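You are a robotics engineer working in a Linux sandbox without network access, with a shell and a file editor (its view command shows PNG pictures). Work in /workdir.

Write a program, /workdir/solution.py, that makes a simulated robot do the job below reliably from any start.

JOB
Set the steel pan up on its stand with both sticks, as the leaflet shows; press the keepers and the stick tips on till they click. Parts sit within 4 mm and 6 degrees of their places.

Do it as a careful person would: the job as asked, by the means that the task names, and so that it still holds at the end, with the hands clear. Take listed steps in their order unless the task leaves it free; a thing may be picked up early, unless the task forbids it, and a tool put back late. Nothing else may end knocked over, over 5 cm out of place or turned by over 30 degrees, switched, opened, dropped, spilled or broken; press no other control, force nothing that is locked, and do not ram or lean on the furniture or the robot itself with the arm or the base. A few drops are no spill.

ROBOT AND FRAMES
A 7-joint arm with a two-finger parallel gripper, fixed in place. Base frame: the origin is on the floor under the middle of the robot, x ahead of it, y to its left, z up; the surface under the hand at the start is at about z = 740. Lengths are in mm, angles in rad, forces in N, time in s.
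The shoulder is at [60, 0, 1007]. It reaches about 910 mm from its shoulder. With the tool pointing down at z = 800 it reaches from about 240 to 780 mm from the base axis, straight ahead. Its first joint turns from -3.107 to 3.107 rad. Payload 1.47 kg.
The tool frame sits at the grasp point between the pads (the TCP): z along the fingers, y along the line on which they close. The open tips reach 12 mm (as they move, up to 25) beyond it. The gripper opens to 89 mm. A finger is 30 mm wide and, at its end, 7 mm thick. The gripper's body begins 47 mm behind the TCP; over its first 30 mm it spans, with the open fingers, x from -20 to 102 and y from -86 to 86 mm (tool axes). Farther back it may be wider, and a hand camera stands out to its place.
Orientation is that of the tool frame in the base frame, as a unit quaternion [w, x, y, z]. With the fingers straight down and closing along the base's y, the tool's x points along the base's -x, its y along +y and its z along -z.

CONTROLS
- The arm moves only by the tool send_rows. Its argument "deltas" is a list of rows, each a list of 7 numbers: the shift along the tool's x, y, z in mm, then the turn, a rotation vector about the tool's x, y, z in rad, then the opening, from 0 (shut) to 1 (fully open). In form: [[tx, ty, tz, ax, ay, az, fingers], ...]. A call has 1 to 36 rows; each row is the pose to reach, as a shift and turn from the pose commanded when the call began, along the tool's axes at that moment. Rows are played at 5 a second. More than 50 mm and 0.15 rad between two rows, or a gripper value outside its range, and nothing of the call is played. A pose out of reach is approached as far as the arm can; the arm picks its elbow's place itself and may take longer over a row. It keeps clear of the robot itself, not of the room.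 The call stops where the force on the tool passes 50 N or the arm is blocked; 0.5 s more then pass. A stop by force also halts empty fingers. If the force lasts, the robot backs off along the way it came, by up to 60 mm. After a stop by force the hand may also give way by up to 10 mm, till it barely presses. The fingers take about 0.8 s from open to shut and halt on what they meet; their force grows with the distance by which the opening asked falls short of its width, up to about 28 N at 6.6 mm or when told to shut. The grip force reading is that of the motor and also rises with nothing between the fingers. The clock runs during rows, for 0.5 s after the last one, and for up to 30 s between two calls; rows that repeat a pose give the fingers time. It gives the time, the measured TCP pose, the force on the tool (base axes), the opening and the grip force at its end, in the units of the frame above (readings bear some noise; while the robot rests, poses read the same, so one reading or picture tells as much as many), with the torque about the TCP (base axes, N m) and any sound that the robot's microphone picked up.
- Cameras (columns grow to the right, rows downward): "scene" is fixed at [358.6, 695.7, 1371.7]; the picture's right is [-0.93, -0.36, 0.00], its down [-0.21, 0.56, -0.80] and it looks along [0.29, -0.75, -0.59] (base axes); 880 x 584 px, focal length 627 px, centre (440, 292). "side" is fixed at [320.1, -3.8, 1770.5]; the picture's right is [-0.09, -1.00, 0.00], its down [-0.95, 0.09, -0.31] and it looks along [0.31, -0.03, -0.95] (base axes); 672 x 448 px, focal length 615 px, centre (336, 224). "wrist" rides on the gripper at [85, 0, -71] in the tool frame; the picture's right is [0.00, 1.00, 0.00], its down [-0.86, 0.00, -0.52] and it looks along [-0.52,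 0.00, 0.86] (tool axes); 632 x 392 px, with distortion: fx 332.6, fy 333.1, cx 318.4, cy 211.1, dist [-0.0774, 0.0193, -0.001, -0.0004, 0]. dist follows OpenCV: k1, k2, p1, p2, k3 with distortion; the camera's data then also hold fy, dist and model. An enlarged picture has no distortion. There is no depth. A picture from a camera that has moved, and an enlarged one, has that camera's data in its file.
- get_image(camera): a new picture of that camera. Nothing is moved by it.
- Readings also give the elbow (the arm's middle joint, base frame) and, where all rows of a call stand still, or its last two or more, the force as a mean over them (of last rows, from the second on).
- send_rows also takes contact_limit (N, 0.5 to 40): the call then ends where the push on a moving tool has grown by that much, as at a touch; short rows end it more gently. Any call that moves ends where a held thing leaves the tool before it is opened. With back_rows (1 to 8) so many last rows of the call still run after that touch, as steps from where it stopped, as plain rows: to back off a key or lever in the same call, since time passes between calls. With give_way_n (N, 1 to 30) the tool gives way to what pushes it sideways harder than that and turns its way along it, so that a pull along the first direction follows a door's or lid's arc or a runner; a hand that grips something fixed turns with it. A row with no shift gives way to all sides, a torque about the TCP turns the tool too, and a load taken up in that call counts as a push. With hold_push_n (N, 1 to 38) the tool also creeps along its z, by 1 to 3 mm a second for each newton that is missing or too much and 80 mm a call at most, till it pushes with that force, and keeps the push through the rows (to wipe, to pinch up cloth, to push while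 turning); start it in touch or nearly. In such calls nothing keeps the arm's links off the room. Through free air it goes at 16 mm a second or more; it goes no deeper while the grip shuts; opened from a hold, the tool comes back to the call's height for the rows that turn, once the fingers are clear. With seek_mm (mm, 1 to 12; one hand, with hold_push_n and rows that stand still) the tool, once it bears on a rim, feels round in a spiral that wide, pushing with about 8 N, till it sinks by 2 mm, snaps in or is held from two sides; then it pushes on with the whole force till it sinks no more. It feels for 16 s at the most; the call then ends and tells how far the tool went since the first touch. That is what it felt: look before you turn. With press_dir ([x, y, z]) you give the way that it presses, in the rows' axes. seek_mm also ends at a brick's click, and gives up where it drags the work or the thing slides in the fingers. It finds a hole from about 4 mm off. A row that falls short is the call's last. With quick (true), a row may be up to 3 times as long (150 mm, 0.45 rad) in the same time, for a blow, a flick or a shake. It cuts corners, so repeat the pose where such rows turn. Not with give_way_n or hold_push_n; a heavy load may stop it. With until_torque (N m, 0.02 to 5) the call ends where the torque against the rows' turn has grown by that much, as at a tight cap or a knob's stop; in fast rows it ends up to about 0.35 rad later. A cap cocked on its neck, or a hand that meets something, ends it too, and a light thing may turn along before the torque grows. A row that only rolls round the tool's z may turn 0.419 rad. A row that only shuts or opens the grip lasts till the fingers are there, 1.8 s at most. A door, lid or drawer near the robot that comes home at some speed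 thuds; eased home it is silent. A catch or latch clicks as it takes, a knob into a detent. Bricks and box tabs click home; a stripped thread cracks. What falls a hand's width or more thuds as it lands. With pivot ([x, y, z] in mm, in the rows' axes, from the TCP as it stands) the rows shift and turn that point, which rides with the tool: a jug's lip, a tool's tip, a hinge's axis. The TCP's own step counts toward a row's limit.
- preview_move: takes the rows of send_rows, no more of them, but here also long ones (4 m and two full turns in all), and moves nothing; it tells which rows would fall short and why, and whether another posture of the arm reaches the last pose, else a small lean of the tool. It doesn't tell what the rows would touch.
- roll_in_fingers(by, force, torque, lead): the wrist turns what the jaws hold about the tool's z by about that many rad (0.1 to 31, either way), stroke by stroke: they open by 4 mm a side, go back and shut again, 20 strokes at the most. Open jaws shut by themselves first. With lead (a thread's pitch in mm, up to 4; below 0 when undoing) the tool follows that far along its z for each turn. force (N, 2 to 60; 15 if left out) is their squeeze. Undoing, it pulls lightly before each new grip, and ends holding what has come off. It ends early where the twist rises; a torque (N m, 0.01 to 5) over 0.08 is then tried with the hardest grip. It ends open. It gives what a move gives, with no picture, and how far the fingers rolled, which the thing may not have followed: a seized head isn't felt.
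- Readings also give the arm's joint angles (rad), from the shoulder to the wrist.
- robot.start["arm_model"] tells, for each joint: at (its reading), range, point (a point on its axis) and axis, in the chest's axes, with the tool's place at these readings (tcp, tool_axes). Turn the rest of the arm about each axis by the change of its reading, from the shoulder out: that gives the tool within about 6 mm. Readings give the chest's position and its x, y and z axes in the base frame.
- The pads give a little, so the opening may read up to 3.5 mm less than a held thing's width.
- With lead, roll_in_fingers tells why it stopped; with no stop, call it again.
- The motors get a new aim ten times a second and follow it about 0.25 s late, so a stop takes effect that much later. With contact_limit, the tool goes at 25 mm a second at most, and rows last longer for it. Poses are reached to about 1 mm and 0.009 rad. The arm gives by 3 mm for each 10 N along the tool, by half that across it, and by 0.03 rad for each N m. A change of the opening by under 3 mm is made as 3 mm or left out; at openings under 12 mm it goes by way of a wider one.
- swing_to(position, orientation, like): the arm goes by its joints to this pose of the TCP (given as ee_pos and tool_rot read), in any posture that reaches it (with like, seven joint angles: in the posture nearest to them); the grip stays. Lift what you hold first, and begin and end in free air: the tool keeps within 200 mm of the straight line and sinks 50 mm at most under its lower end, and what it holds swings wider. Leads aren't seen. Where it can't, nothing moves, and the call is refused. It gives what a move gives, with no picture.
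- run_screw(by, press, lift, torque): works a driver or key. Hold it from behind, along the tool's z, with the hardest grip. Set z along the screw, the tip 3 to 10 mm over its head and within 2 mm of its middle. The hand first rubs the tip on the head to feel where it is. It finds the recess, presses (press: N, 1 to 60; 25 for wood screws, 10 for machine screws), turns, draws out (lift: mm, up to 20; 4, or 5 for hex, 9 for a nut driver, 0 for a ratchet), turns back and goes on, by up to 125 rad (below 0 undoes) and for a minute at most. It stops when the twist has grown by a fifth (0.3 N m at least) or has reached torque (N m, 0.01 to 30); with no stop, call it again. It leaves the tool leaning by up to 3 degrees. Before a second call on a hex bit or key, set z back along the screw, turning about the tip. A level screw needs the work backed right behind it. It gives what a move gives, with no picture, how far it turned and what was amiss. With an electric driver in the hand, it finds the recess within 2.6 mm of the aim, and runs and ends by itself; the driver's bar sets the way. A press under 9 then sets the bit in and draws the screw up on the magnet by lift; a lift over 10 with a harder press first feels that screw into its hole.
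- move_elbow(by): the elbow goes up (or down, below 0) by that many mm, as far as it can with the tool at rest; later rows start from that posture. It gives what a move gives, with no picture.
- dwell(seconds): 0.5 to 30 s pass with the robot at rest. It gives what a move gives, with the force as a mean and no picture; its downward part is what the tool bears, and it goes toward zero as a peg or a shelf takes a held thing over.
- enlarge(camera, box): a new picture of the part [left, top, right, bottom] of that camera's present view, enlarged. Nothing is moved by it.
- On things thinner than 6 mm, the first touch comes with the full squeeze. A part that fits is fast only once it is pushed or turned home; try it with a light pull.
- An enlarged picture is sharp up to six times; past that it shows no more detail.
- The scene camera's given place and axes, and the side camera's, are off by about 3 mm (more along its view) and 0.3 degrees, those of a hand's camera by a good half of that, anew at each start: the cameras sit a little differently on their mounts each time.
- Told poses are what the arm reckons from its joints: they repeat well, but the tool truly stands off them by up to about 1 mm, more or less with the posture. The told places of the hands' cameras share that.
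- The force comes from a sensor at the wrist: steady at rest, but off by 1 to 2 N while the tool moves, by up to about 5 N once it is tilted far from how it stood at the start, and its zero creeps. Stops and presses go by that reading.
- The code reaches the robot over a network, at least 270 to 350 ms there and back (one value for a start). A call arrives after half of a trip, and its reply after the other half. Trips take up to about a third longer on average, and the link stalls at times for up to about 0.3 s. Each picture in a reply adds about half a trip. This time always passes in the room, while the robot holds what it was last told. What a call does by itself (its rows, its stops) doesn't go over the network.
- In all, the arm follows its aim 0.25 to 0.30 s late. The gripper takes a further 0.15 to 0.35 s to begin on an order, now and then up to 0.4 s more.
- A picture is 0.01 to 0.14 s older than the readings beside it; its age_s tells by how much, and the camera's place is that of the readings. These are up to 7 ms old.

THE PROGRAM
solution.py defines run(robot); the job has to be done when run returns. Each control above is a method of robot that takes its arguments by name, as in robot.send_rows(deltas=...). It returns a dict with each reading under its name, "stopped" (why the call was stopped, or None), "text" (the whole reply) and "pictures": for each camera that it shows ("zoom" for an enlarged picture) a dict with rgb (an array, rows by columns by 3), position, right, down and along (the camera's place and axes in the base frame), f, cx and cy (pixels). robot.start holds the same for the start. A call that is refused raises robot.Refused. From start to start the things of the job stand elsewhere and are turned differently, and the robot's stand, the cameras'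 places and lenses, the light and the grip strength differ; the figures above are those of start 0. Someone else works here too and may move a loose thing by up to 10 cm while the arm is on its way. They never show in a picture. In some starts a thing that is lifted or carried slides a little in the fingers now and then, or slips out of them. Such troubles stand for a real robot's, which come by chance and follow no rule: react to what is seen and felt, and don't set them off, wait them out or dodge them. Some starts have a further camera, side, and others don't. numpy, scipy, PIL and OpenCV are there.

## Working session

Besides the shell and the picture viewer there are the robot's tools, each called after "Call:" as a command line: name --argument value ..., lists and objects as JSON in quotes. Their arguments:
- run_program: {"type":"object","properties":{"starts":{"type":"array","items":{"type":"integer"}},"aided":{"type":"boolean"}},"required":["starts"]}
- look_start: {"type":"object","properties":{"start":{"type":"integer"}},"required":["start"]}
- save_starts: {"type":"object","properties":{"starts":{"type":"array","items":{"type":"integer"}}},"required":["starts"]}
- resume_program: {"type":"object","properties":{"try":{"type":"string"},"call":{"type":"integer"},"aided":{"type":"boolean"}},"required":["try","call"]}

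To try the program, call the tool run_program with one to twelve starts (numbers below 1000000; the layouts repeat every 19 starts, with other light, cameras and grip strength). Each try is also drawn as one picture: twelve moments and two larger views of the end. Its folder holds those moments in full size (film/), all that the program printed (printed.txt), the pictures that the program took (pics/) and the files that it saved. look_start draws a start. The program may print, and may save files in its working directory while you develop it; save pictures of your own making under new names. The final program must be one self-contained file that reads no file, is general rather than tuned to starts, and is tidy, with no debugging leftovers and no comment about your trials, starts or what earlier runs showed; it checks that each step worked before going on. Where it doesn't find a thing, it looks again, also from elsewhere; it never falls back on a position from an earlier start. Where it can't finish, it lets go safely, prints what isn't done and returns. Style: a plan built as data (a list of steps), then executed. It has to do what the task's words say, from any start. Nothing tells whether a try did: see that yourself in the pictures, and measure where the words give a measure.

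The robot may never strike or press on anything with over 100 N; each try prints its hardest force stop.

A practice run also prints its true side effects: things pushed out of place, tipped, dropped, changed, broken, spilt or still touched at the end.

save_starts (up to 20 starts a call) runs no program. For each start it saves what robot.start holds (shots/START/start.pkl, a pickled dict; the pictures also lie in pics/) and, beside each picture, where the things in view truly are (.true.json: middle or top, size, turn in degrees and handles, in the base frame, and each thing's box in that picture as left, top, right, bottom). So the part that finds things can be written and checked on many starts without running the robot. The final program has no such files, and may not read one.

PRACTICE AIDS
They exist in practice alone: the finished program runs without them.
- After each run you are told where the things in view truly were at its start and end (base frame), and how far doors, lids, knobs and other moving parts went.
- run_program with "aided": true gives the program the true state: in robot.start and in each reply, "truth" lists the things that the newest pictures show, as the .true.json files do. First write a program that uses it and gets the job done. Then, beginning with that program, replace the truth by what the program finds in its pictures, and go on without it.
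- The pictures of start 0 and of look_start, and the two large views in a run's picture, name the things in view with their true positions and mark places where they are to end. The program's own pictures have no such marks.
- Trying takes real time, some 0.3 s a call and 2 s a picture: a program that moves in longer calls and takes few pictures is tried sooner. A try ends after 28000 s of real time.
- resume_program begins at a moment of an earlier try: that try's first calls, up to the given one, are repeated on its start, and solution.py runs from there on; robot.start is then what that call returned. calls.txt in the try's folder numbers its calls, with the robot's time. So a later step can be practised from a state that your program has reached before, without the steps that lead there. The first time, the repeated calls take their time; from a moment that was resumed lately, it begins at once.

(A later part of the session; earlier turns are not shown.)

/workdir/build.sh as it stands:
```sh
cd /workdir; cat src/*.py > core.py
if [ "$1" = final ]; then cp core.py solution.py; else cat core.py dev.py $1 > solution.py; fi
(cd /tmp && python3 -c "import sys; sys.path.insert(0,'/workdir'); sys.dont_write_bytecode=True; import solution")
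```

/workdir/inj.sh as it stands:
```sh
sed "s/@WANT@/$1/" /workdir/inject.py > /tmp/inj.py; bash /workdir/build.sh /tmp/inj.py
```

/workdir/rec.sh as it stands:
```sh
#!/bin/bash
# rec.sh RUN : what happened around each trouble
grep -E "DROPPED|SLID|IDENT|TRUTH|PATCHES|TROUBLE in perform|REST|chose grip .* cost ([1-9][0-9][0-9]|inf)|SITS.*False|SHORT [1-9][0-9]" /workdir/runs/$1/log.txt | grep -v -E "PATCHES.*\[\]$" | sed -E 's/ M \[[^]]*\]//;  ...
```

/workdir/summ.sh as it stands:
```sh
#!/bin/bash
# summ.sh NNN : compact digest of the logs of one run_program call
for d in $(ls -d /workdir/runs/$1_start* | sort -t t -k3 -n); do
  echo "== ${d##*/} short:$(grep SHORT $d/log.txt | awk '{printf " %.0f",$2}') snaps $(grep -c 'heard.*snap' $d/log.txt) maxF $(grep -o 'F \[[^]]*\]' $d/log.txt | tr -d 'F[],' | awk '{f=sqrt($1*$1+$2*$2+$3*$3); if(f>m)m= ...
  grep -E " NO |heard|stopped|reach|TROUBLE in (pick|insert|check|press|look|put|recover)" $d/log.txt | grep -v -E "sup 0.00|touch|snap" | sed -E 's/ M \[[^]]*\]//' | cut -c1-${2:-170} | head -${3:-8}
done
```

Call:
run_program --starts '[1000,1001,1002,1003,1004,1005,1006,1007,1008,1009]'

```text
start 1000: the program ran to its end; ended at 442 s after 184 calls; force stops 0; side effects: none; picture: runs/043_start1000/film.png
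truly, at the start (base frame, mm): steel pan plinth middle [584.0, -65.0, 766.0], turned -89.0 degrees; yellow fork post middle [691.0, 318.0, 835.0], turned -87.0 degrees; pan stick middle [698.0, 193.0, 819.0], turned -87.0 degrees; yellow fork post middle [694.0, 258.0, 835.0], turned -87.0 degrees; pan stick middle [701.0, 138.0, 819.0], turned -87.0 degrees; green brace middle [715.0, -40.0, 746.0], turned -89.0 degrees; steel pan middle [562.0, -388.0, 791.0], turned 17.0 degrees; black keeper middle [483.0, 243.0, 748.0], turned -125.0 degrees; orange stick tip middle [593.0, 261.0, 750.0], turned -83.0 degrees; black keeper middle [540.0, 183.0, 748.0], turned -84.0 degrees; orange stick tip middle [609.0, 204.0, 750.0], turned -58.0 degrees; post holder middle [696.0, 228.0, 758.0], turned -87.0 degrees
truly, at the end (base frame, mm): steel pan plinth middle [584.0, -65.0, 766.0], turned -89.0 degrees; yellow fork post middle [583.0, 47.0, 843.0], turned -90.0 degrees; pan stick middle [545.0, 82.0, 827.0], turned -135.0 degrees; yellow fork post middle [585.0, -177.0, 843.0], turned -89.0 degrees; pan stick middle [547.0, -214.0, 827.0], turned -60.0 degrees; green brace middle [585.0, -65.0, 798.0], turned -89.0 degrees; steel pan middle [584.0, -64.0, 869.0], turned 91.0 degrees; black keeper middle [585.0, -177.0, 923.0], turned 91.0 degrees; orange stick tip middle [545.0, 82.0, 890.0], turned -173.0 degrees; black keeper middle [583.0, 47.0, 923.0], turned -90.0 degrees; orange stick tip middle [547.0, -214.0, 890.0], turned -57.0 degrees
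Done.

start 1001: the program ran to its end; ended at 495 s after 210 calls; force stops 0; side effects: none; picture: runs/043_start1001/film.png
truly, at the start (base frame, mm): steel pan plinth middle [587.0, -61.0, 766.0], turned -109.0 degrees; yellow fork post middle [721.0, 369.0, 835.0], turned -100.0 degrees; pan stick middle [700.0, 246.0, 819.0], turned -100.0 degrees; yellow fork post middle [711.0, 310.0, 835.0], turned -100.0 degrees; pan stick middle [690.0, 192.0, 819.0], turned -100.0 degrees; green brace middle [754.0, -86.0, 746.0], turned -94.0 degrees; steel pan middle [636.0, -375.0, 791.0], turned -8.0 degrees; black keeper middle [502.0, 347.0, 748.0], turned -119.0 degrees; orange stick tip middle [515.0, 282.0, 750.0], turned -109.0 degrees; black keeper middle [559.0, 223.0, 748.0], turned -62.0 degrees; orange stick tip middle [614.0, 212.0, 750.0], turned -67.0 degrees; post holder middle [706.0, 281.0, 758.0], turned -100.0 degrees
truly, at the end (base frame, mm): steel pan plinth middle [587.0, -62.0, 766.0], turned -109.0 degrees; yellow fork post middle [625.0, 44.0, 843.0], turned -109.0 degrees; pan stick middle [600.0, 91.0, 827.0], turned -170.0 degrees; yellow fork post middle [551.0, -167.0, 843.0], turned -109.0 degrees; pan stick middle [502.0, -189.0, 827.0], turned -109.0 degrees; green brace middle [588.0, -62.0, 798.0], turned 71.0 degrees; steel pan middle [588.0, -60.0, 869.0], turned 71.0 degrees; black keeper middle [625.0, 44.0, 923.0], turned -109.0 degrees; orange stick tip middle [600.0, 91.0, 890.0], turned -53.0 degrees; black keeper middle [551.0, -167.0, 923.0], turned 71.0 degrees; orange stick tip middle [502.0, -189.0, 889.0], turned -71.0 degrees
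left keeper: the keeper is not where it was
Done.

start 1002: the program ran to its end; ended at 488 s after 204 calls; force stops 0; side effects: none; picture: runs/043_start1002/film.png
truly, at the start (base frame, mm): steel pan plinth middle [577.0, -26.0, 766.0], turned -93.0 degrees; yellow fork post middle [710.0, 392.0, 835.0], turned -94.0 degrees; pan stick middle [701.0, 267.0, 819.0], turned -94.0 degrees; yellow fork post middle [706.0, 332.0, 835.0], turned -94.0 degrees; pan stick middle [698.0, 212.0, 819.0], turned -94.0 degrees; green brace middle [757.0, -75.0, 746.0], turned -121.0 degrees; steel pan middle [603.0, -374.0, 791.0], turned -1.0 degrees; black keeper middle [628.0, 356.0, 748.0], turned -89.0 degrees; orange stick tip middle [482.0, 205.0, 750.0], turned -83.0 degrees; black keeper middle [627.0, 301.0, 748.0], turned -119.0 degrees; orange stick tip middle [524.0, 225.0, 750.0], turned -95.0 degrees
truly, at the end (base frame, mm): steel pan plinth middle [577.0, -26.0, 766.0], turned -93.0 degrees; yellow fork post middle [584.0, 86.0, 843.0], turned -93.0 degrees; pan stick middle [547.0, 124.0, 827.0], turned -153.0 degrees; yellow fork post middle [571.0, -139.0, 843.0], turned -93.0 degrees; pan stick middle [531.0, -172.0, 827.0], turned -93.0 degrees; green brace middle [578.0, -26.0, 798.0], turned 87.0 degrees; steel pan middle [578.0, -26.0, 869.0], turned 87.0 degrees; black keeper middle [571.0, -139.0, 923.0], turned 87.0 degrees; orange stick tip middle [531.0, -172.0, 889.0], turned -103.0 degrees; black keeper middle [584.0, 86.0, 923.0], turned -93.0 degrees; orange stick tip middle [547.0, 124.0, 889.0], turned -173.0 degrees
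Done.

start 1003: the program ran to its end; ended at 459 s after 186 calls; force stops 0; side effects: none; picture: runs/043_start1003/film.png
truly, at the start (base frame, mm): steel pan plinth middle [605.0, -34.0, 766.0], turned -98.0 degrees; yellow fork post middle [718.0, 389.0, 835.0], turned -93.0 degrees; pan stick middle [713.0, 264.0, 819.0], turned -93.0 degrees; yellow fork post middle [716.0, 329.0, 835.0], turned -93.0 degrees; pan stick middle [710.0, 209.0, 819.0], turned -93.0 degrees; green brace middle [752.0, -21.0, 746.0], turned -91.0 degrees; steel pan middle [622.0, -390.0, 791.0], turned -30.0 degrees; black keeper middle [540.0, 353.0, 748.0], turned -84.0 degrees; orange stick tip middle [650.0, 243.0, 750.0], turned -96.0 degrees; black keeper middle [510.0, 182.0, 748.0], turned -82.0 degrees; orange stick tip middle [592.0, 186.0, 750.0], turned -126.0 degrees
truly, at the end (base frame, mm): steel pan plinth middle [605.0, -34.0, 766.0], turned -98.0 degrees; yellow fork post middle [620.0, 78.0, 843.0], turned -98.0 degrees; pan stick middle [586.0, 118.0, 827.0], turned -158.0 degrees; yellow fork post middle [590.0, -144.0, 843.0], turned -97.0 degrees; pan stick middle [548.0, -175.0, 827.0], turned -98.0 degrees; green brace middle [605.0, -34.0, 798.0], turned 82.0 degrees; steel pan middle [605.0, -32.0, 869.0], turned 82.0 degrees; black keeper middle [620.0, 78.0, 923.0], turned -98.0 degrees; orange stick tip middle [547.0, -175.0, 889.0], turned -74.0 degrees; black keeper middle [590.0, -144.0, 923.0], turned 83.0 degrees; orange stick tip middle [586.0, 118.0, 890.0], turned 46.0 degrees
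Done.

start 1004: the program ran to its end; ended at 468 s after 196 calls; force stops 0; side effects: none; picture: runs/043_start1004/film.png
truly, at the start (base frame, mm): steel pan plinth middle [603.0, -14.0, 766.0], turned -84.0 degrees; yellow fork post middle [684.0, 400.0, 835.0], turned -92.0 degrees; pan stick middle [679.0, 275.0, 819.0], turned -92.0 degrees; yellow fork post middle [682.0, 340.0, 835.0], turned -92.0 degrees; pan stick middle [677.0, 220.0, 819.0], turned -92.0 degrees; green brace middle [721.0, -62.0, 746.0], turned -90.0 degrees; steel pan middle [662.0, -372.0, 791.0], turned 22.0 degrees; black keeper middle [568.0, 371.0, 748.0], turned -111.0 degrees; orange stick tip middle [712.0, 167.0, 750.0], turned -70.0 degrees; black keeper middle [517.0, 206.0, 748.0], turned -107.0 degrees; orange stick tip middle [574.0, 223.0, 750.0], turned -88.0 degrees
truly, at the end (base frame, mm): steel pan plinth middle [603.0, -14.0, 766.0], turned -84.0 degrees; yellow fork post middle [592.0, 98.0, 843.0], turned -84.0 degrees; pan stick middle [550.0, 130.0, 827.0], turned -144.0 degrees; yellow fork post middle [615.0, -125.0, 843.0], turned -84.0 degrees; pan stick middle [580.0, -164.0, 827.0], turned -84.0 degrees; green brace middle [603.0, -13.0, 798.0], turned -84.0 degrees; steel pan middle [603.0, -14.0, 869.0], turned 96.0 degrees; black keeper middle [592.0, 98.0, 923.0], turned -84.0 degrees; orange stick tip middle [550.0, 130.0, 889.0], turned -64.0 degrees; black keeper middle [615.0, -125.0, 923.0], turned 95.0 degrees; orange stick tip middle [580.0, -164.0, 889.0], turned -96.0 degrees
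Done.

start 1005: the program ran to its end; ended at 485 s after 204 calls; force stops 0; side effects: none; picture: runs/043_start1005/film.png
truly, at the start (base frame, mm): steel pan plinth middle [635.0, -51.0, 766.0], turned -92.0 degrees; yellow fork post middle [740.0, 370.0, 835.0], turned -104.0 degrees; pan stick middle [710.0, 248.0, 819.0], turned -104.0 degrees; yellow fork post middle [725.0, 311.0, 835.0], turned -104.0 degrees; pan stick middle [697.0, 195.0, 819.0], turned -104.0 degrees; green brace middle [772.0, -43.0, 746.0], turned -89.0 degrees; steel pan middle [661.0, -369.0, 791.0], turned 14.0 degrees; black keeper middle [550.0, 316.0, 748.0], turned -127.0 degrees; orange stick tip middle [468.0, 173.0, 750.0], turned -119.0 degrees; black keeper middle [542.0, 224.0, 748.0], turned -68.0 degrees; orange stick tip middle [519.0, 145.0, 750.0], turned -78.0 degrees
truly, at the end (base frame, mm): steel pan plinth middle [635.0, -51.0, 766.0], turned -92.0 degrees; yellow fork post middle [638.0, 61.0, 843.0], turned -92.0 degrees; pan stick middle [601.0, 98.0, 827.0], turned -152.0 degrees; yellow fork post middle [631.0, -162.0, 843.0], turned -92.0 degrees; pan stick middle [592.0, -197.0, 827.0], turned -92.0 degrees; green brace middle [635.0, -51.0, 798.0], turned -92.0 degrees; steel pan middle [635.0, -51.0, 869.0], turned 88.0 degrees; black keeper middle [631.0, -162.0, 923.0], turned 88.0 degrees; orange stick tip middle [592.0, -197.0, 890.0], turned -137.0 degrees; black keeper middle [638.0, 61.0, 923.0], turned -92.0 degrees; orange stick tip middle [601.0, 98.0, 889.0], turned -153.0 degrees
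right stick tip: the stick tip is not where it was
Done.

start 1006: the program ran to its end; ended at 628 s after 248 calls; force stops 0; side effects: none; picture: runs/043_start1006/film.png
truly, at the start (base frame, mm): steel pan plinth middle [577.0, -43.0, 766.0], turned -87.0 degrees; yellow fork post middle [681.0, 367.0, 835.0], turned -88.0 degrees; pan stick middle [685.0, 242.0, 819.0], turned -88.0 degrees; yellow fork post middle [683.0, 307.0, 835.0], turned -88.0 degrees; pan stick middle [686.0, 187.0, 819.0], turned -88.0 degrees; green brace middle [704.0, -38.0, 746.0], turned -92.0 degrees; steel pan middle [643.0, -385.0, 791.0], turned 13.0 degrees; black keeper middle [561.0, 398.0, 748.0], turned -121.0 degrees; orange stick tip middle [479.0, 191.0, 750.0], turned -51.0 degrees; black keeper middle [541.0, 179.0, 748.0], turned -85.0 degrees; orange stick tip middle [616.0, 211.0, 750.0], turned -74.0 degrees
truly, at the end (base frame, mm): steel pan plinth middle [577.0, -43.0, 766.0], turned -87.0 degrees; yellow fork post middle [570.0, 69.0, 843.0], turned -86.0 degrees; pan stick middle [530.0, 103.0, 827.0], turned -129.0 degrees; yellow fork post middle [584.0, -154.0, 843.0], turned -87.0 degrees; pan stick middle [548.0, -193.0, 827.0], turned -72.0 degrees; green brace middle [577.0, -43.0, 798.0], turned -86.0 degrees; steel pan middle [577.0, -42.0, 869.0], turned 93.0 degrees; black keeper middle [570.0, 69.0, 923.0], turned -86.0 degrees; orange stick tip middle [548.0, -193.0, 889.0], turned -64.0 degrees; black keeper middle [584.0, -154.0, 923.0], turned 93.0 degrees; orange stick tip middle [530.0, 103.0, 890.0], turned -138.0 degrees
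pan: the pan is not where it was
right stick tip: stopped in row 3: the held thing left the tool; the commanded pose is now the measured one
Putting it back: the stick tip has left the fingers
Done.

start 1007: the program ran to its end; ended at 475 s after 192 calls; force stops 0; side effects: none; picture: runs/043_start1007/film.png
truly, at the start (base frame, mm): steel pan plinth middle [608.0, -43.0, 766.0], turned -83.0 degrees; yellow fork post middle [710.0, 351.0, 835.0], turned -85.0 degrees; pan stick middle [721.0, 226.0, 819.0], turned -85.0 degrees; yellow fork post middle [715.0, 291.0, 835.0], turned -85.0 degrees; pan stick middle [726.0, 171.0, 819.0], turned -85.0 degrees; green brace middle [760.0, -108.0, 746.0], turned -108.0 degrees; steel pan middle [685.0, -354.0, 791.0], turned 0.0 degrees; black keeper middle [510.0, 307.0, 748.0], turned -71.0 degrees; orange stick tip middle [645.0, 238.0, 750.0], turned -106.0 degrees; black keeper middle [641.0, 357.0, 748.0], turned -77.0 degrees; orange stick tip middle [591.0, 231.0, 750.0], turned -78.0 degrees
truly, at the end (base frame, mm): steel pan plinth middle [608.0, -43.0, 766.0], turned -83.0 degrees; yellow fork post middle [594.0, 68.0, 843.0], turned -83.0 degrees; pan stick middle [551.0, 99.0, 827.0], turned -128.0 degrees; yellow fork post middle [622.0, -154.0, 843.0], turned -83.0 degrees; pan stick middle [589.0, -194.0, 827.0], turned -54.0 degrees; green brace middle [608.0, -42.0, 798.0], turned 97.0 degrees; steel pan middle [608.0, -43.0, 869.0], turned 97.0 degrees; black keeper middle [622.0, -154.0, 923.0], turned 98.0 degrees; orange stick tip middle [551.0, 99.0, 890.0], turned -158.0 degrees; black keeper middle [594.0, 68.0, 923.0], turned 97.0 degrees; orange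 stick tip middle [589.0, -194.0, 889.0], turned -71.0 degrees
Done.

start 1008: the program ran to its end; ended at 492 s after 204 calls; force stops 0; side effects: none; picture: runs/043_start1008/film.png
truly, at the start (base frame, mm): steel pan plinth middle [577.0, -22.0, 766.0], turned -81.0 degrees; yellow fork post middle [710.0, 399.0, 835.0], turned -100.0 degrees; pan stick middle [689.0, 276.0, 819.0], turned -100.0 degrees; yellow fork post middle [700.0, 340.0, 835.0], turned -100.0 degrees; pan stick middle [679.0, 222.0, 819.0], turned -100.0 degrees; green brace middle [708.0, -10.0, 746.0], turned -92.0 degrees; steel pan middle [612.0, -389.0, 791.0], turned 11.0 degrees; black keeper middle [511.0, 409.0, 748.0], turned -86.0 degrees; orange stick tip middle [533.0, 281.0, 750.0], turned -91.0 degrees; black keeper middle [483.0, 229.0, 748.0], turned -53.0 degrees; orange stick tip middle [556.0, 228.0, 750.0], turned -119.0 degrees
truly, at the end (base frame, mm): steel pan plinth middle [577.0, -22.0, 766.0], turned -81.0 degrees; yellow fork post middle [560.0, 88.0, 843.0], turned -81.0 degrees; pan stick middle [516.0, 118.0, 827.0], turned -141.0 degrees; yellow fork post middle [596.0, -133.0, 843.0], turned -80.0 degrees; pan stick middle [564.0, -174.0, 827.0], turned -81.0 degrees; green brace middle [578.0, -22.0, 798.0], turned 99.0 degrees; steel pan middle [577.0, -22.0, 869.0], turned 99.0 degrees; black keeper middle [560.0, 88.0, 923.0], turned 100.0 degrees; orange stick tip middle [516.0, 118.0, 889.0], turned -172.0 degrees; black keeper middle [596.0, -133.0, 923.0], turned -80.0 degrees; orange stick tip middle [564.0, -174.0, 889.0], turned -125.0 degrees
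Done.

start 1009: the program ran to its end; ended at 454 s after 191 calls; force stops 0; side effects: none; picture: runs/043_start1009/film.png
truly, at the start (base frame, mm): steel pan plinth middle [569.0, -32.0, 766.0], turned -83.0 degrees; yellow fork post middle [733.0, 338.0, 835.0], turned -93.0 degrees; pan stick middle [727.0, 213.0, 819.0], turned -93.0 degrees; yellow fork post middle [730.0, 278.0, 835.0], turned -93.0 degrees; pan stick middle [724.0, 159.0, 819.0], turned -93.0 degrees; green brace middle [717.0, -22.0, 746.0], turned -85.0 degrees; steel pan middle [625.0, -338.0, 791.0], turned 13.0 degrees; black keeper middle [542.0, 314.0, 748.0], turned -57.0 degrees; orange stick tip middle [640.0, 251.0, 750.0], turned -69.0 degrees; black keeper middle [655.0, 350.0, 748.0], turned -75.0 degrees; orange stick tip middle [531.0, 189.0, 750.0], turned -76.0 degrees
truly, at the end (base frame, mm): steel pan plinth middle [569.0, -32.0, 766.0], turned -83.0 degrees; yellow fork post middle [556.0, 79.0, 843.0], turned -83.0 degrees; pan stick middle [514.0, 110.0, 827.0], turned -129.0 degrees; yellow fork post middle [581.0, -143.0, 843.0], turned -83.0 degrees; pan stick middle [547.0, -183.0, 827.0], turned -68.0 degrees; green brace middle [568.0, -32.0, 798.0], turned -83.0 degrees; steel pan middle [569.0, -33.0, 869.0], turned 96.0 degrees; black keeper middle [581.0, -143.0, 923.0], turned 97.0 degrees; orange stick tip middle [514.0, 110.0, 890.0], turned -123.0 degrees; black keeper middle [556.0, 79.0, 923.0], turned -83.0 degrees; orange stick tip middle [547.0, -183.0, 889.0], turned -85.0 degrees
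Done.
```

View /workdir/runs/043_start1006/film.png

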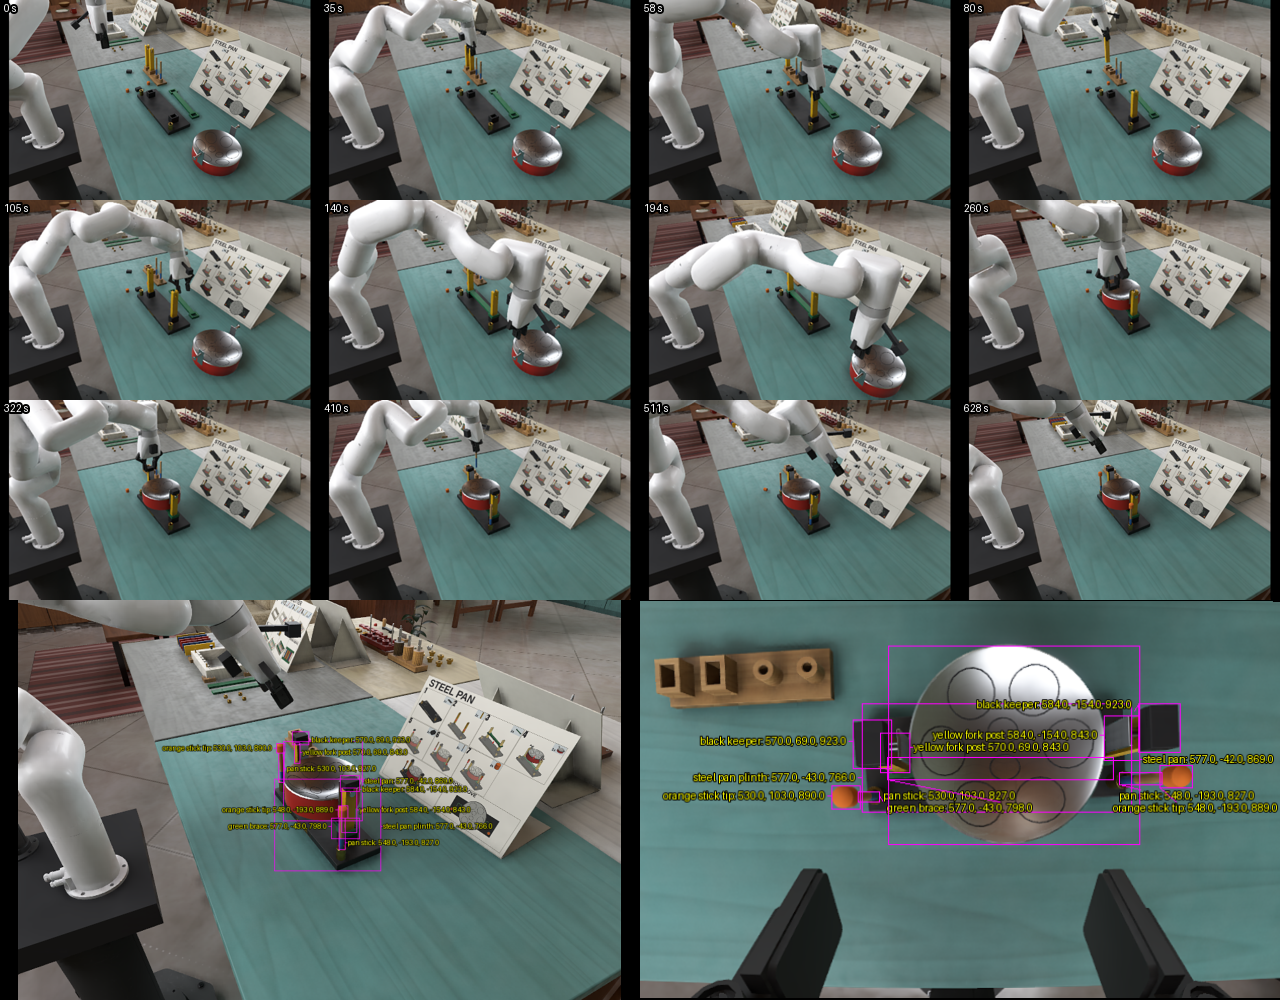

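```bash
cd /workdir && ./summ.sh 043 200 6; ./rec.sh 043_start1006
```

```text
== 043_start1000 short: -0 -0 -1 -0 2 1 -0 26 -1 11 10 snaps 4 maxF 5
  mv 375s [608.3, 204.9, 768.2] F [-0.1, 0.2, 0.0] w 17.3 7.9 j [ 0.3  0.1 -0.1  0.8  0.1] stopped in row 2: the held thing left the tool; the commanded pose is now the measured one 
== 043_start1001 short: -2 -1 -0 0 0 -0 -1 -0 12 10 snaps 4 maxF 4
  TROUBLE in pick the keeper is not where it was
== 043_start1002 short: -1 27 -1 -0 -1 0 0 -1 0 11 11 snaps 4 maxF 5
== 043_start1003 short: -1 -1 -2 0 1 0 -1 -1 11 10 snaps 4 maxF 5
  mv 374s [650.4, 242.5, 768.4] F [-0.5, 0.7, 0.6] w 18.0 3.0 j [ 0.   0.5 -0.4  0.9  0.6] stopped in row 2: the held thing left the tool; the commanded pose is now the measured one 
  mv 375s [650.3, 242.5, 768.3] F [-0.6, 0.6, 0.6] w 18.0 4.6 j [ 0.   0.5 -0.4  0.9  0.6] stopped in row 2: the held thing left the tool; the commanded pose is now the measured one 
== 043_start1004 short: -1 27 -1 -1 -1 1 -0 -1 -0 11 11 snaps 4 maxF 5
  mv 376s [574.7, 222.5, 768.2] F [-0.2, 0.0, 0.8] w 26.4 0.1 j [ 0.3  0.1 -0.1  0.7 -0.1] stopped in row 2: the held thing left the tool; the commanded pose is now the measured one 
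== 043_start1005 short: -1 -2 -2 1 1 0 -1 -0 10 12 snaps 4 maxF 5
  TROUBLE in pick the stick tip is not where it was
== 043_start1006 short: -1 0 -1 0 1 0 -1 1 13 11 snaps 4 maxF 5
  see [22] pan NO [0.5 3.5 0. ] [ 0.  -0.  -0.2] sup 0.11 col -1.00 at [ 643.  -384.3  739.1]
  TROUBLE in pick the pan is not where it was
  mv 444s [479.1, 191.3, 779.3] F [0.1, 0.1, -0.2] w 18.4 3.3 j [-0.3  0.7 -0.4  0.6  0.2] stopped in row 3: the held thing left the tool; the commanded pose is now the measured one 
  TROUBLE in pick stopped in row 3: the held thing left the tool; the commanded pose is now the measured one
  TROUBLE in perform stopped in row 3: the held thing left the tool; the commanded pose is now the measured one
  mv 446s [478.9, 191.2, 816.0] F [-0.4, 0.3, 0.1] w 15.8 0.1 j [-0.3  0.8 -0.3  0.7  0.1] stopped in row 7: the held thing left the tool; the commanded pose is now the measured one 
== 043_start1007 short: -0 -1 -1 1 1 1 -1 -1 12 9 snaps 4 maxF 5
== 043_start1008 short: -1 -1 -1 -0 0 0 0 -0 12 10 snaps 4 maxF 5
  see [36] plinth NO [ 0.8 -0.1 -0. ] [-0. -0. -0.] sup 0.36 col -1.00 at [575.4 -22.9 740. ]
  see [36] fork post NO [-0.  -0.3 -0. ] [ 1.3 -0.1  0.2] sup 0.58 col 0.13 at [555.4  87.3 760. ]
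  see [37] plinth NO [ 1.1 -0.2 -0.1] [-0.  -0.  -0.1] sup 0.47 col -1.00 at [575.4 -22.9 740. ]
  see [38] plinth NO [ 1.   0.  -0.1] [ 0. -0. -0.] sup 0.49 col -1.00 at [575.4 -22.9 740. ]
  see [39] plinth NO [ 0.4 -0.2 -0. ] [-0.  -0.  -0.1] sup 0.41 col -1.00 at [575.4 -22.9 740. ]
== 043_start1009 short: -1 -1 -1 1 0 0 -1 -1 11 10 snaps 4 maxF 5
 HELD 13 fork post 0.96/27 0.76/16 0.88/41 0.88/42 SLID [-5.52 0.27 20.32 0 0.01 -0 ]
 TROUBLE in perform the pan is not where it was
 PATCHES pan [[658, -445, 755], [815, -57, 812], [783, 50, 867]]
 IDENT [26, 27, 28, 29] pan near [ 658 -445 755] -> (([ 658.9, -481.1, 791 ]), 'up', ([-0., -0., 1]), 'z axis', ([ 0., -0., 1])) 1.2s 0.21/-381 0.96/612 0.21/-354
 TROUBLE in perform stopped in row 3: the held thing left the tool; the commanded pose is now the measured one
 PATCHES stick tip [[472, 207, 746], [575, -10, 746]]
 IDENT [62, 63, 64, 65] stick tip near [472 207 746] -> (([472 , 207.7, 749.5]), 'up', ([-1., -0., 0]), 'z axis', ([-0.67, 0.75, 0 ])) 1.3s 1.00/89 0.65/-3 0.87/59 0.54/-9 0.46/-12 0.46/-7
 chose grip 4 cost 167 [469 211 770] tilt 35 cam +0.6 j [1 0.8 2.3] over 0 -> seat [ 549 -213 894] tilt 55 cam -0.8 j [0.7 1.8 0.7] over 0
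 SHORT 12.8
 SHORT 10.8
```

```bash
cd /workdir && grep -n "mv 444s" runs/043_start1006/log.txt | head -2; awk '/mv 43[5-9]s|mv 44[0-9]s/' runs/043_start1006/log.txt | sed -E 's/ M \[[^]]*\]//' | cut -c1-190; echo; for s in 1000 1003 1004; do echo $s; grep -E "mv 37[2-9]s|mv 38[0-2]s" runs/043_start$s/log.txt | sed -E 's/ M \[[^]]*\]//; s/j \[[^]]*\]//' | cut -c1-150; done
```

```text
447:  mv 444s [479.1, 191.3, 779.3] F [0.1, 0.1, -0.2] M [-0.02, -0.01, -0.03] w 18.4 3.3 j [-0.3  0.7 -0.4  0.6  0.2] stopped in row 3: the held thing left the tool; the commanded pose is now the measured one 
  mv 436s [479.0, 191.3, 795.3] F [0.0, -0.1, 0.2] w 36.7 0.1 j [-0.3  0.7 -0.4  0.6  0.2]  
  mv 440s [479.3, 191.5, 768.3] F [-0.2, 0.0, 0.2] w 36.7 0.1 j [-0.2  0.7 -0.4  0.6  0.2]  
  mv 442s [479.2, 191.3, 768.3] F [-0.1, 0.0, 0.2] w 17.3 10.4 j [-0.2  0.7 -0.4  0.6  0.2]  
  mv 444s [479.1, 191.3, 779.3] F [0.1, 0.1, -0.2] w 18.4 3.3 j [-0.3  0.7 -0.4  0.6  0.2] stopped in row 3: the held thing left the tool; the commanded pose is now the measured one 
  mv 446s [478.9, 191.2, 816.0] F [-0.4, 0.3, 0.1] w 15.8 0.1 j [-0.3  0.8 -0.3  0.7  0.1] stopped in row 7: the held thing left the tool; the commanded pose is now the measured one 
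  mv 448s [478.8, 191.1, 815.8] F [-0.3, 0.4, 0.0] w 24.1 0.0 j [-0.3  0.8 -0.3  0.7  0.1]  

1000
  mv 372s [608.1, 204.8, 767.8] F [0.0, 0.3, 0.0] w 36.7 0.0   
  mv 375s [608.3, 204.9, 768.2] F [-0.1, 0.2, 0.0] w 17.3 7.9  stopped in row 2: the held thing left the tool; the commanded pose is now the measured 
  mv 377s [608.3, 204.9, 768.1] F [-0.3, 0.1, 0.2] w 18.0 3.2   
  mv 379s [608.1, 204.7, 812.9] F [-0.1, 0.4, -0.1] w 18.0 3.8   
1003
  mv 374s [650.4, 242.5, 768.4] F [-0.5, 0.7, 0.6] w 18.0 3.0  stopped in row 2: the held thing left the tool; the commanded pose is now the measured 
  mv 375s [650.3, 242.5, 768.3] F [-0.6, 0.6, 0.6] w 18.0 4.6  stopped in row 2: the held thing left the tool; the commanded pose is now the measured 
  mv 377s [650.4, 242.6, 768.2] F [-1.1, 0.3, 2.2] w 18.0 3.7   
  mv 380s [649.8, 242.9, 812.2] F [-0.4, 0.7, 0.4] w 17.7 3.4   
1004
  mv 374s [574.7, 222.5, 768.2] F [-0.3, 0.1, 0.6] w 36.8 0.1   
  mv 376s [574.7, 222.5, 768.2] F [-0.2, 0.0, 0.8] w 26.4 0.1  stopped in row 2: the held thing left the tool; the commanded pose is now the measured 
  mv 379s [574.8, 222.5, 768.2] F [-0.9, -0.1, 3.4] w 13.9 27.9   
  mv 381s [574.6, 222.4, 767.1] F [0.0, 0.1, 0.6] w 17.6 2.4   
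```

```bash
cd /workdir && cat inject.py; for d in runs/043_* runs/042_* runs/037_*; do echo -n "${d##*/}: "; awk '/^PERFORM.*tip/{t=1} t&&/^INSERT/{printf "%s | ", last; t=0} /  mv /{match($0,/ w [0-9.]+ [0-9.]+/); last=substr($0,RSTART,RLENGTH)}' $d/log.txt; echo; done
```

```text
# ---- development only: let parts go in mid-air to practise the recovery
WANT = '@WANT@'.split(',')
_I = dict(left=None, rng=None, done=set(), truth={})
def _inote(old, s, r):
    old(s, r)
_ofind = Scene.look
def _ilook(old, s):
    rob = s.arm.robot
    class Tap:
        def get_image(_, **k):
            r = rob.get_image(**k); _I['last'] = r.get('truth') or []; return r
    s.arm.robot = Tap()
    try: return old(s)
    finally: s.arm.robot = rob
_wrap(Scene, 'look', _ilook)
_NM = {'fork post': 'fork post', 'stick': 'pan stick', 'brace': 'brace', 'pan': 'steel pan', 'keeper': 'keeper', 'stick tip': 'stick tip'}
def _iinspect(old, s, kind, centre):
    r = old(s, kind, centre)
    try: log('  TRUTH', [(t['centre'], t['tilt']) for t in _I['last'] if t['name'].endswith(_NM[kind.name])])
    except Exception as e: log('  TRUTH?', e, str(_I['last'])[:300])
    return r
_wrap(Worker, 'inspect', _iinspect)
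def _iinsert(old, s, step):
    if _I['rng'] is None:
        _I['rng'] = rng = np.random.default_rng(int(abs(s.scene.plinth.pose[0, 3]) * 1e4))
        _I['steps'] = [rng.choice([p.name for p in PLAN if p.name.endswith(w)]) for w in WANT]; log('WILL DROP', _I['steps'])
    if step.name in _I['steps']:
        _I['steps'].remove(step.name); _I['left'] = int(_I['rng'].integers(1, 24))
    try: return old(s, step)
    finally: _I['left'] = None
_wrap(Worker, 'insert', _iinsert)
def _iplay(old, s, poses, **k):
    n = _I['left']
    if n is None or k: return old(s, poses, **k)
    if n > len(poses) and poses[-1][2, 3] and len(poses) > 6 and _I.get('front') != id(s):
        n = _I['left'] = max(1, len(poses) - int(_I['rng'].integers(0, 6)))
    if n > len(poses): return old(s, poses)
    _I['left'] = None; keep = s.opening; poses = (list(poses) + [poses[-1]] * 3)[:n + 2]; n = max(0, n - 2)
    rows = [[*untwist(inv(s.aim) @ T).tolist(), (keep if i < n else s.width + 12) / FULL_OPENING] for i, T in enumerate(poses)]
    r = s.robot.send_rows(deltas=rows); s.note(r); s.aim = s.pose; log('DROPPED at', s.pose[:3, 3].round()); print('(let go at', s.pose[:3, 3].round(), ')')
    s.opening = s.width + 12; old(s, [s.aim] * 2); s.opening = keep; old(s, [s.aim] * 2)
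    return 'dropped'
_wrap(Arm, 'play', _iplay)
043_start1000:  w 18.0 3.8 |  w 18.0 3.5 | 
043_start1001:  w 17.3 4.5 |  w 17.7 3.6 | 
043_start1002:  w 18.0 2.2 |  w 17.6 4.3 | 
043_start1003:  w 17.7 3.4 |  w 17.7 3.1 | 
043_start1004:  w 17.6 2.4 |  w 17.6 3.8 | 
043_start1005:  w 18.0 2.7 |  w 18.0 2.9 | 
043_start1006:  w 18.0 2.7 |  w 17.6 4.4 | 
043_start1007:  w 18.0 2.5 |  w 17.6 3.3 | 
043_start1008:  w 17.7 3.1 |  w 17.7 3.8 | 
043_start1009:  w 17.9 2.0 |  w 17.6 3.4 | 
042_start112:  w 18.0 3.5 |  w 17.7 3.7 | 
042_start131:  w 17.6 3.2 |  w 17.6 3.9 | 
042_start71:  w 18.0 2.0 |  w 17.7 3.7 | 
042_start74:  w 17.9 3.3 |  w 17.7 3.6 | 
042_start78:  w 18.0 2.2 |  w 18.0 3.5 | 
042_start82:  w 18.1 3.1 |  w 18.1 4.5 | 
042_start90:  w 18.0 1.6 |  w 17.5 3.4 |  w 17.5 3.5 | 
042_start93:  w 17.2 5.1 |  w 17.6 3.2 | 
037_start40:  w 18.0 2.3 |  w 17.5 4.7 | 
037_start44:  w 18.0 2.8 |  w 17.6 4.4 | 
037_start52:  w 18.1 2.4 |  w 17.6 3.2 | 
037_start55: 
037_start59:  w 18.2 3.1 |  w 17.5 4.4 | 
037_start63:  w 17.6 4.7 |  w 17.6 4.0 | 
```

```bash
cd /workdir && bash inj.sh "keeper,stick,tip"
```

```text
(no output)
```

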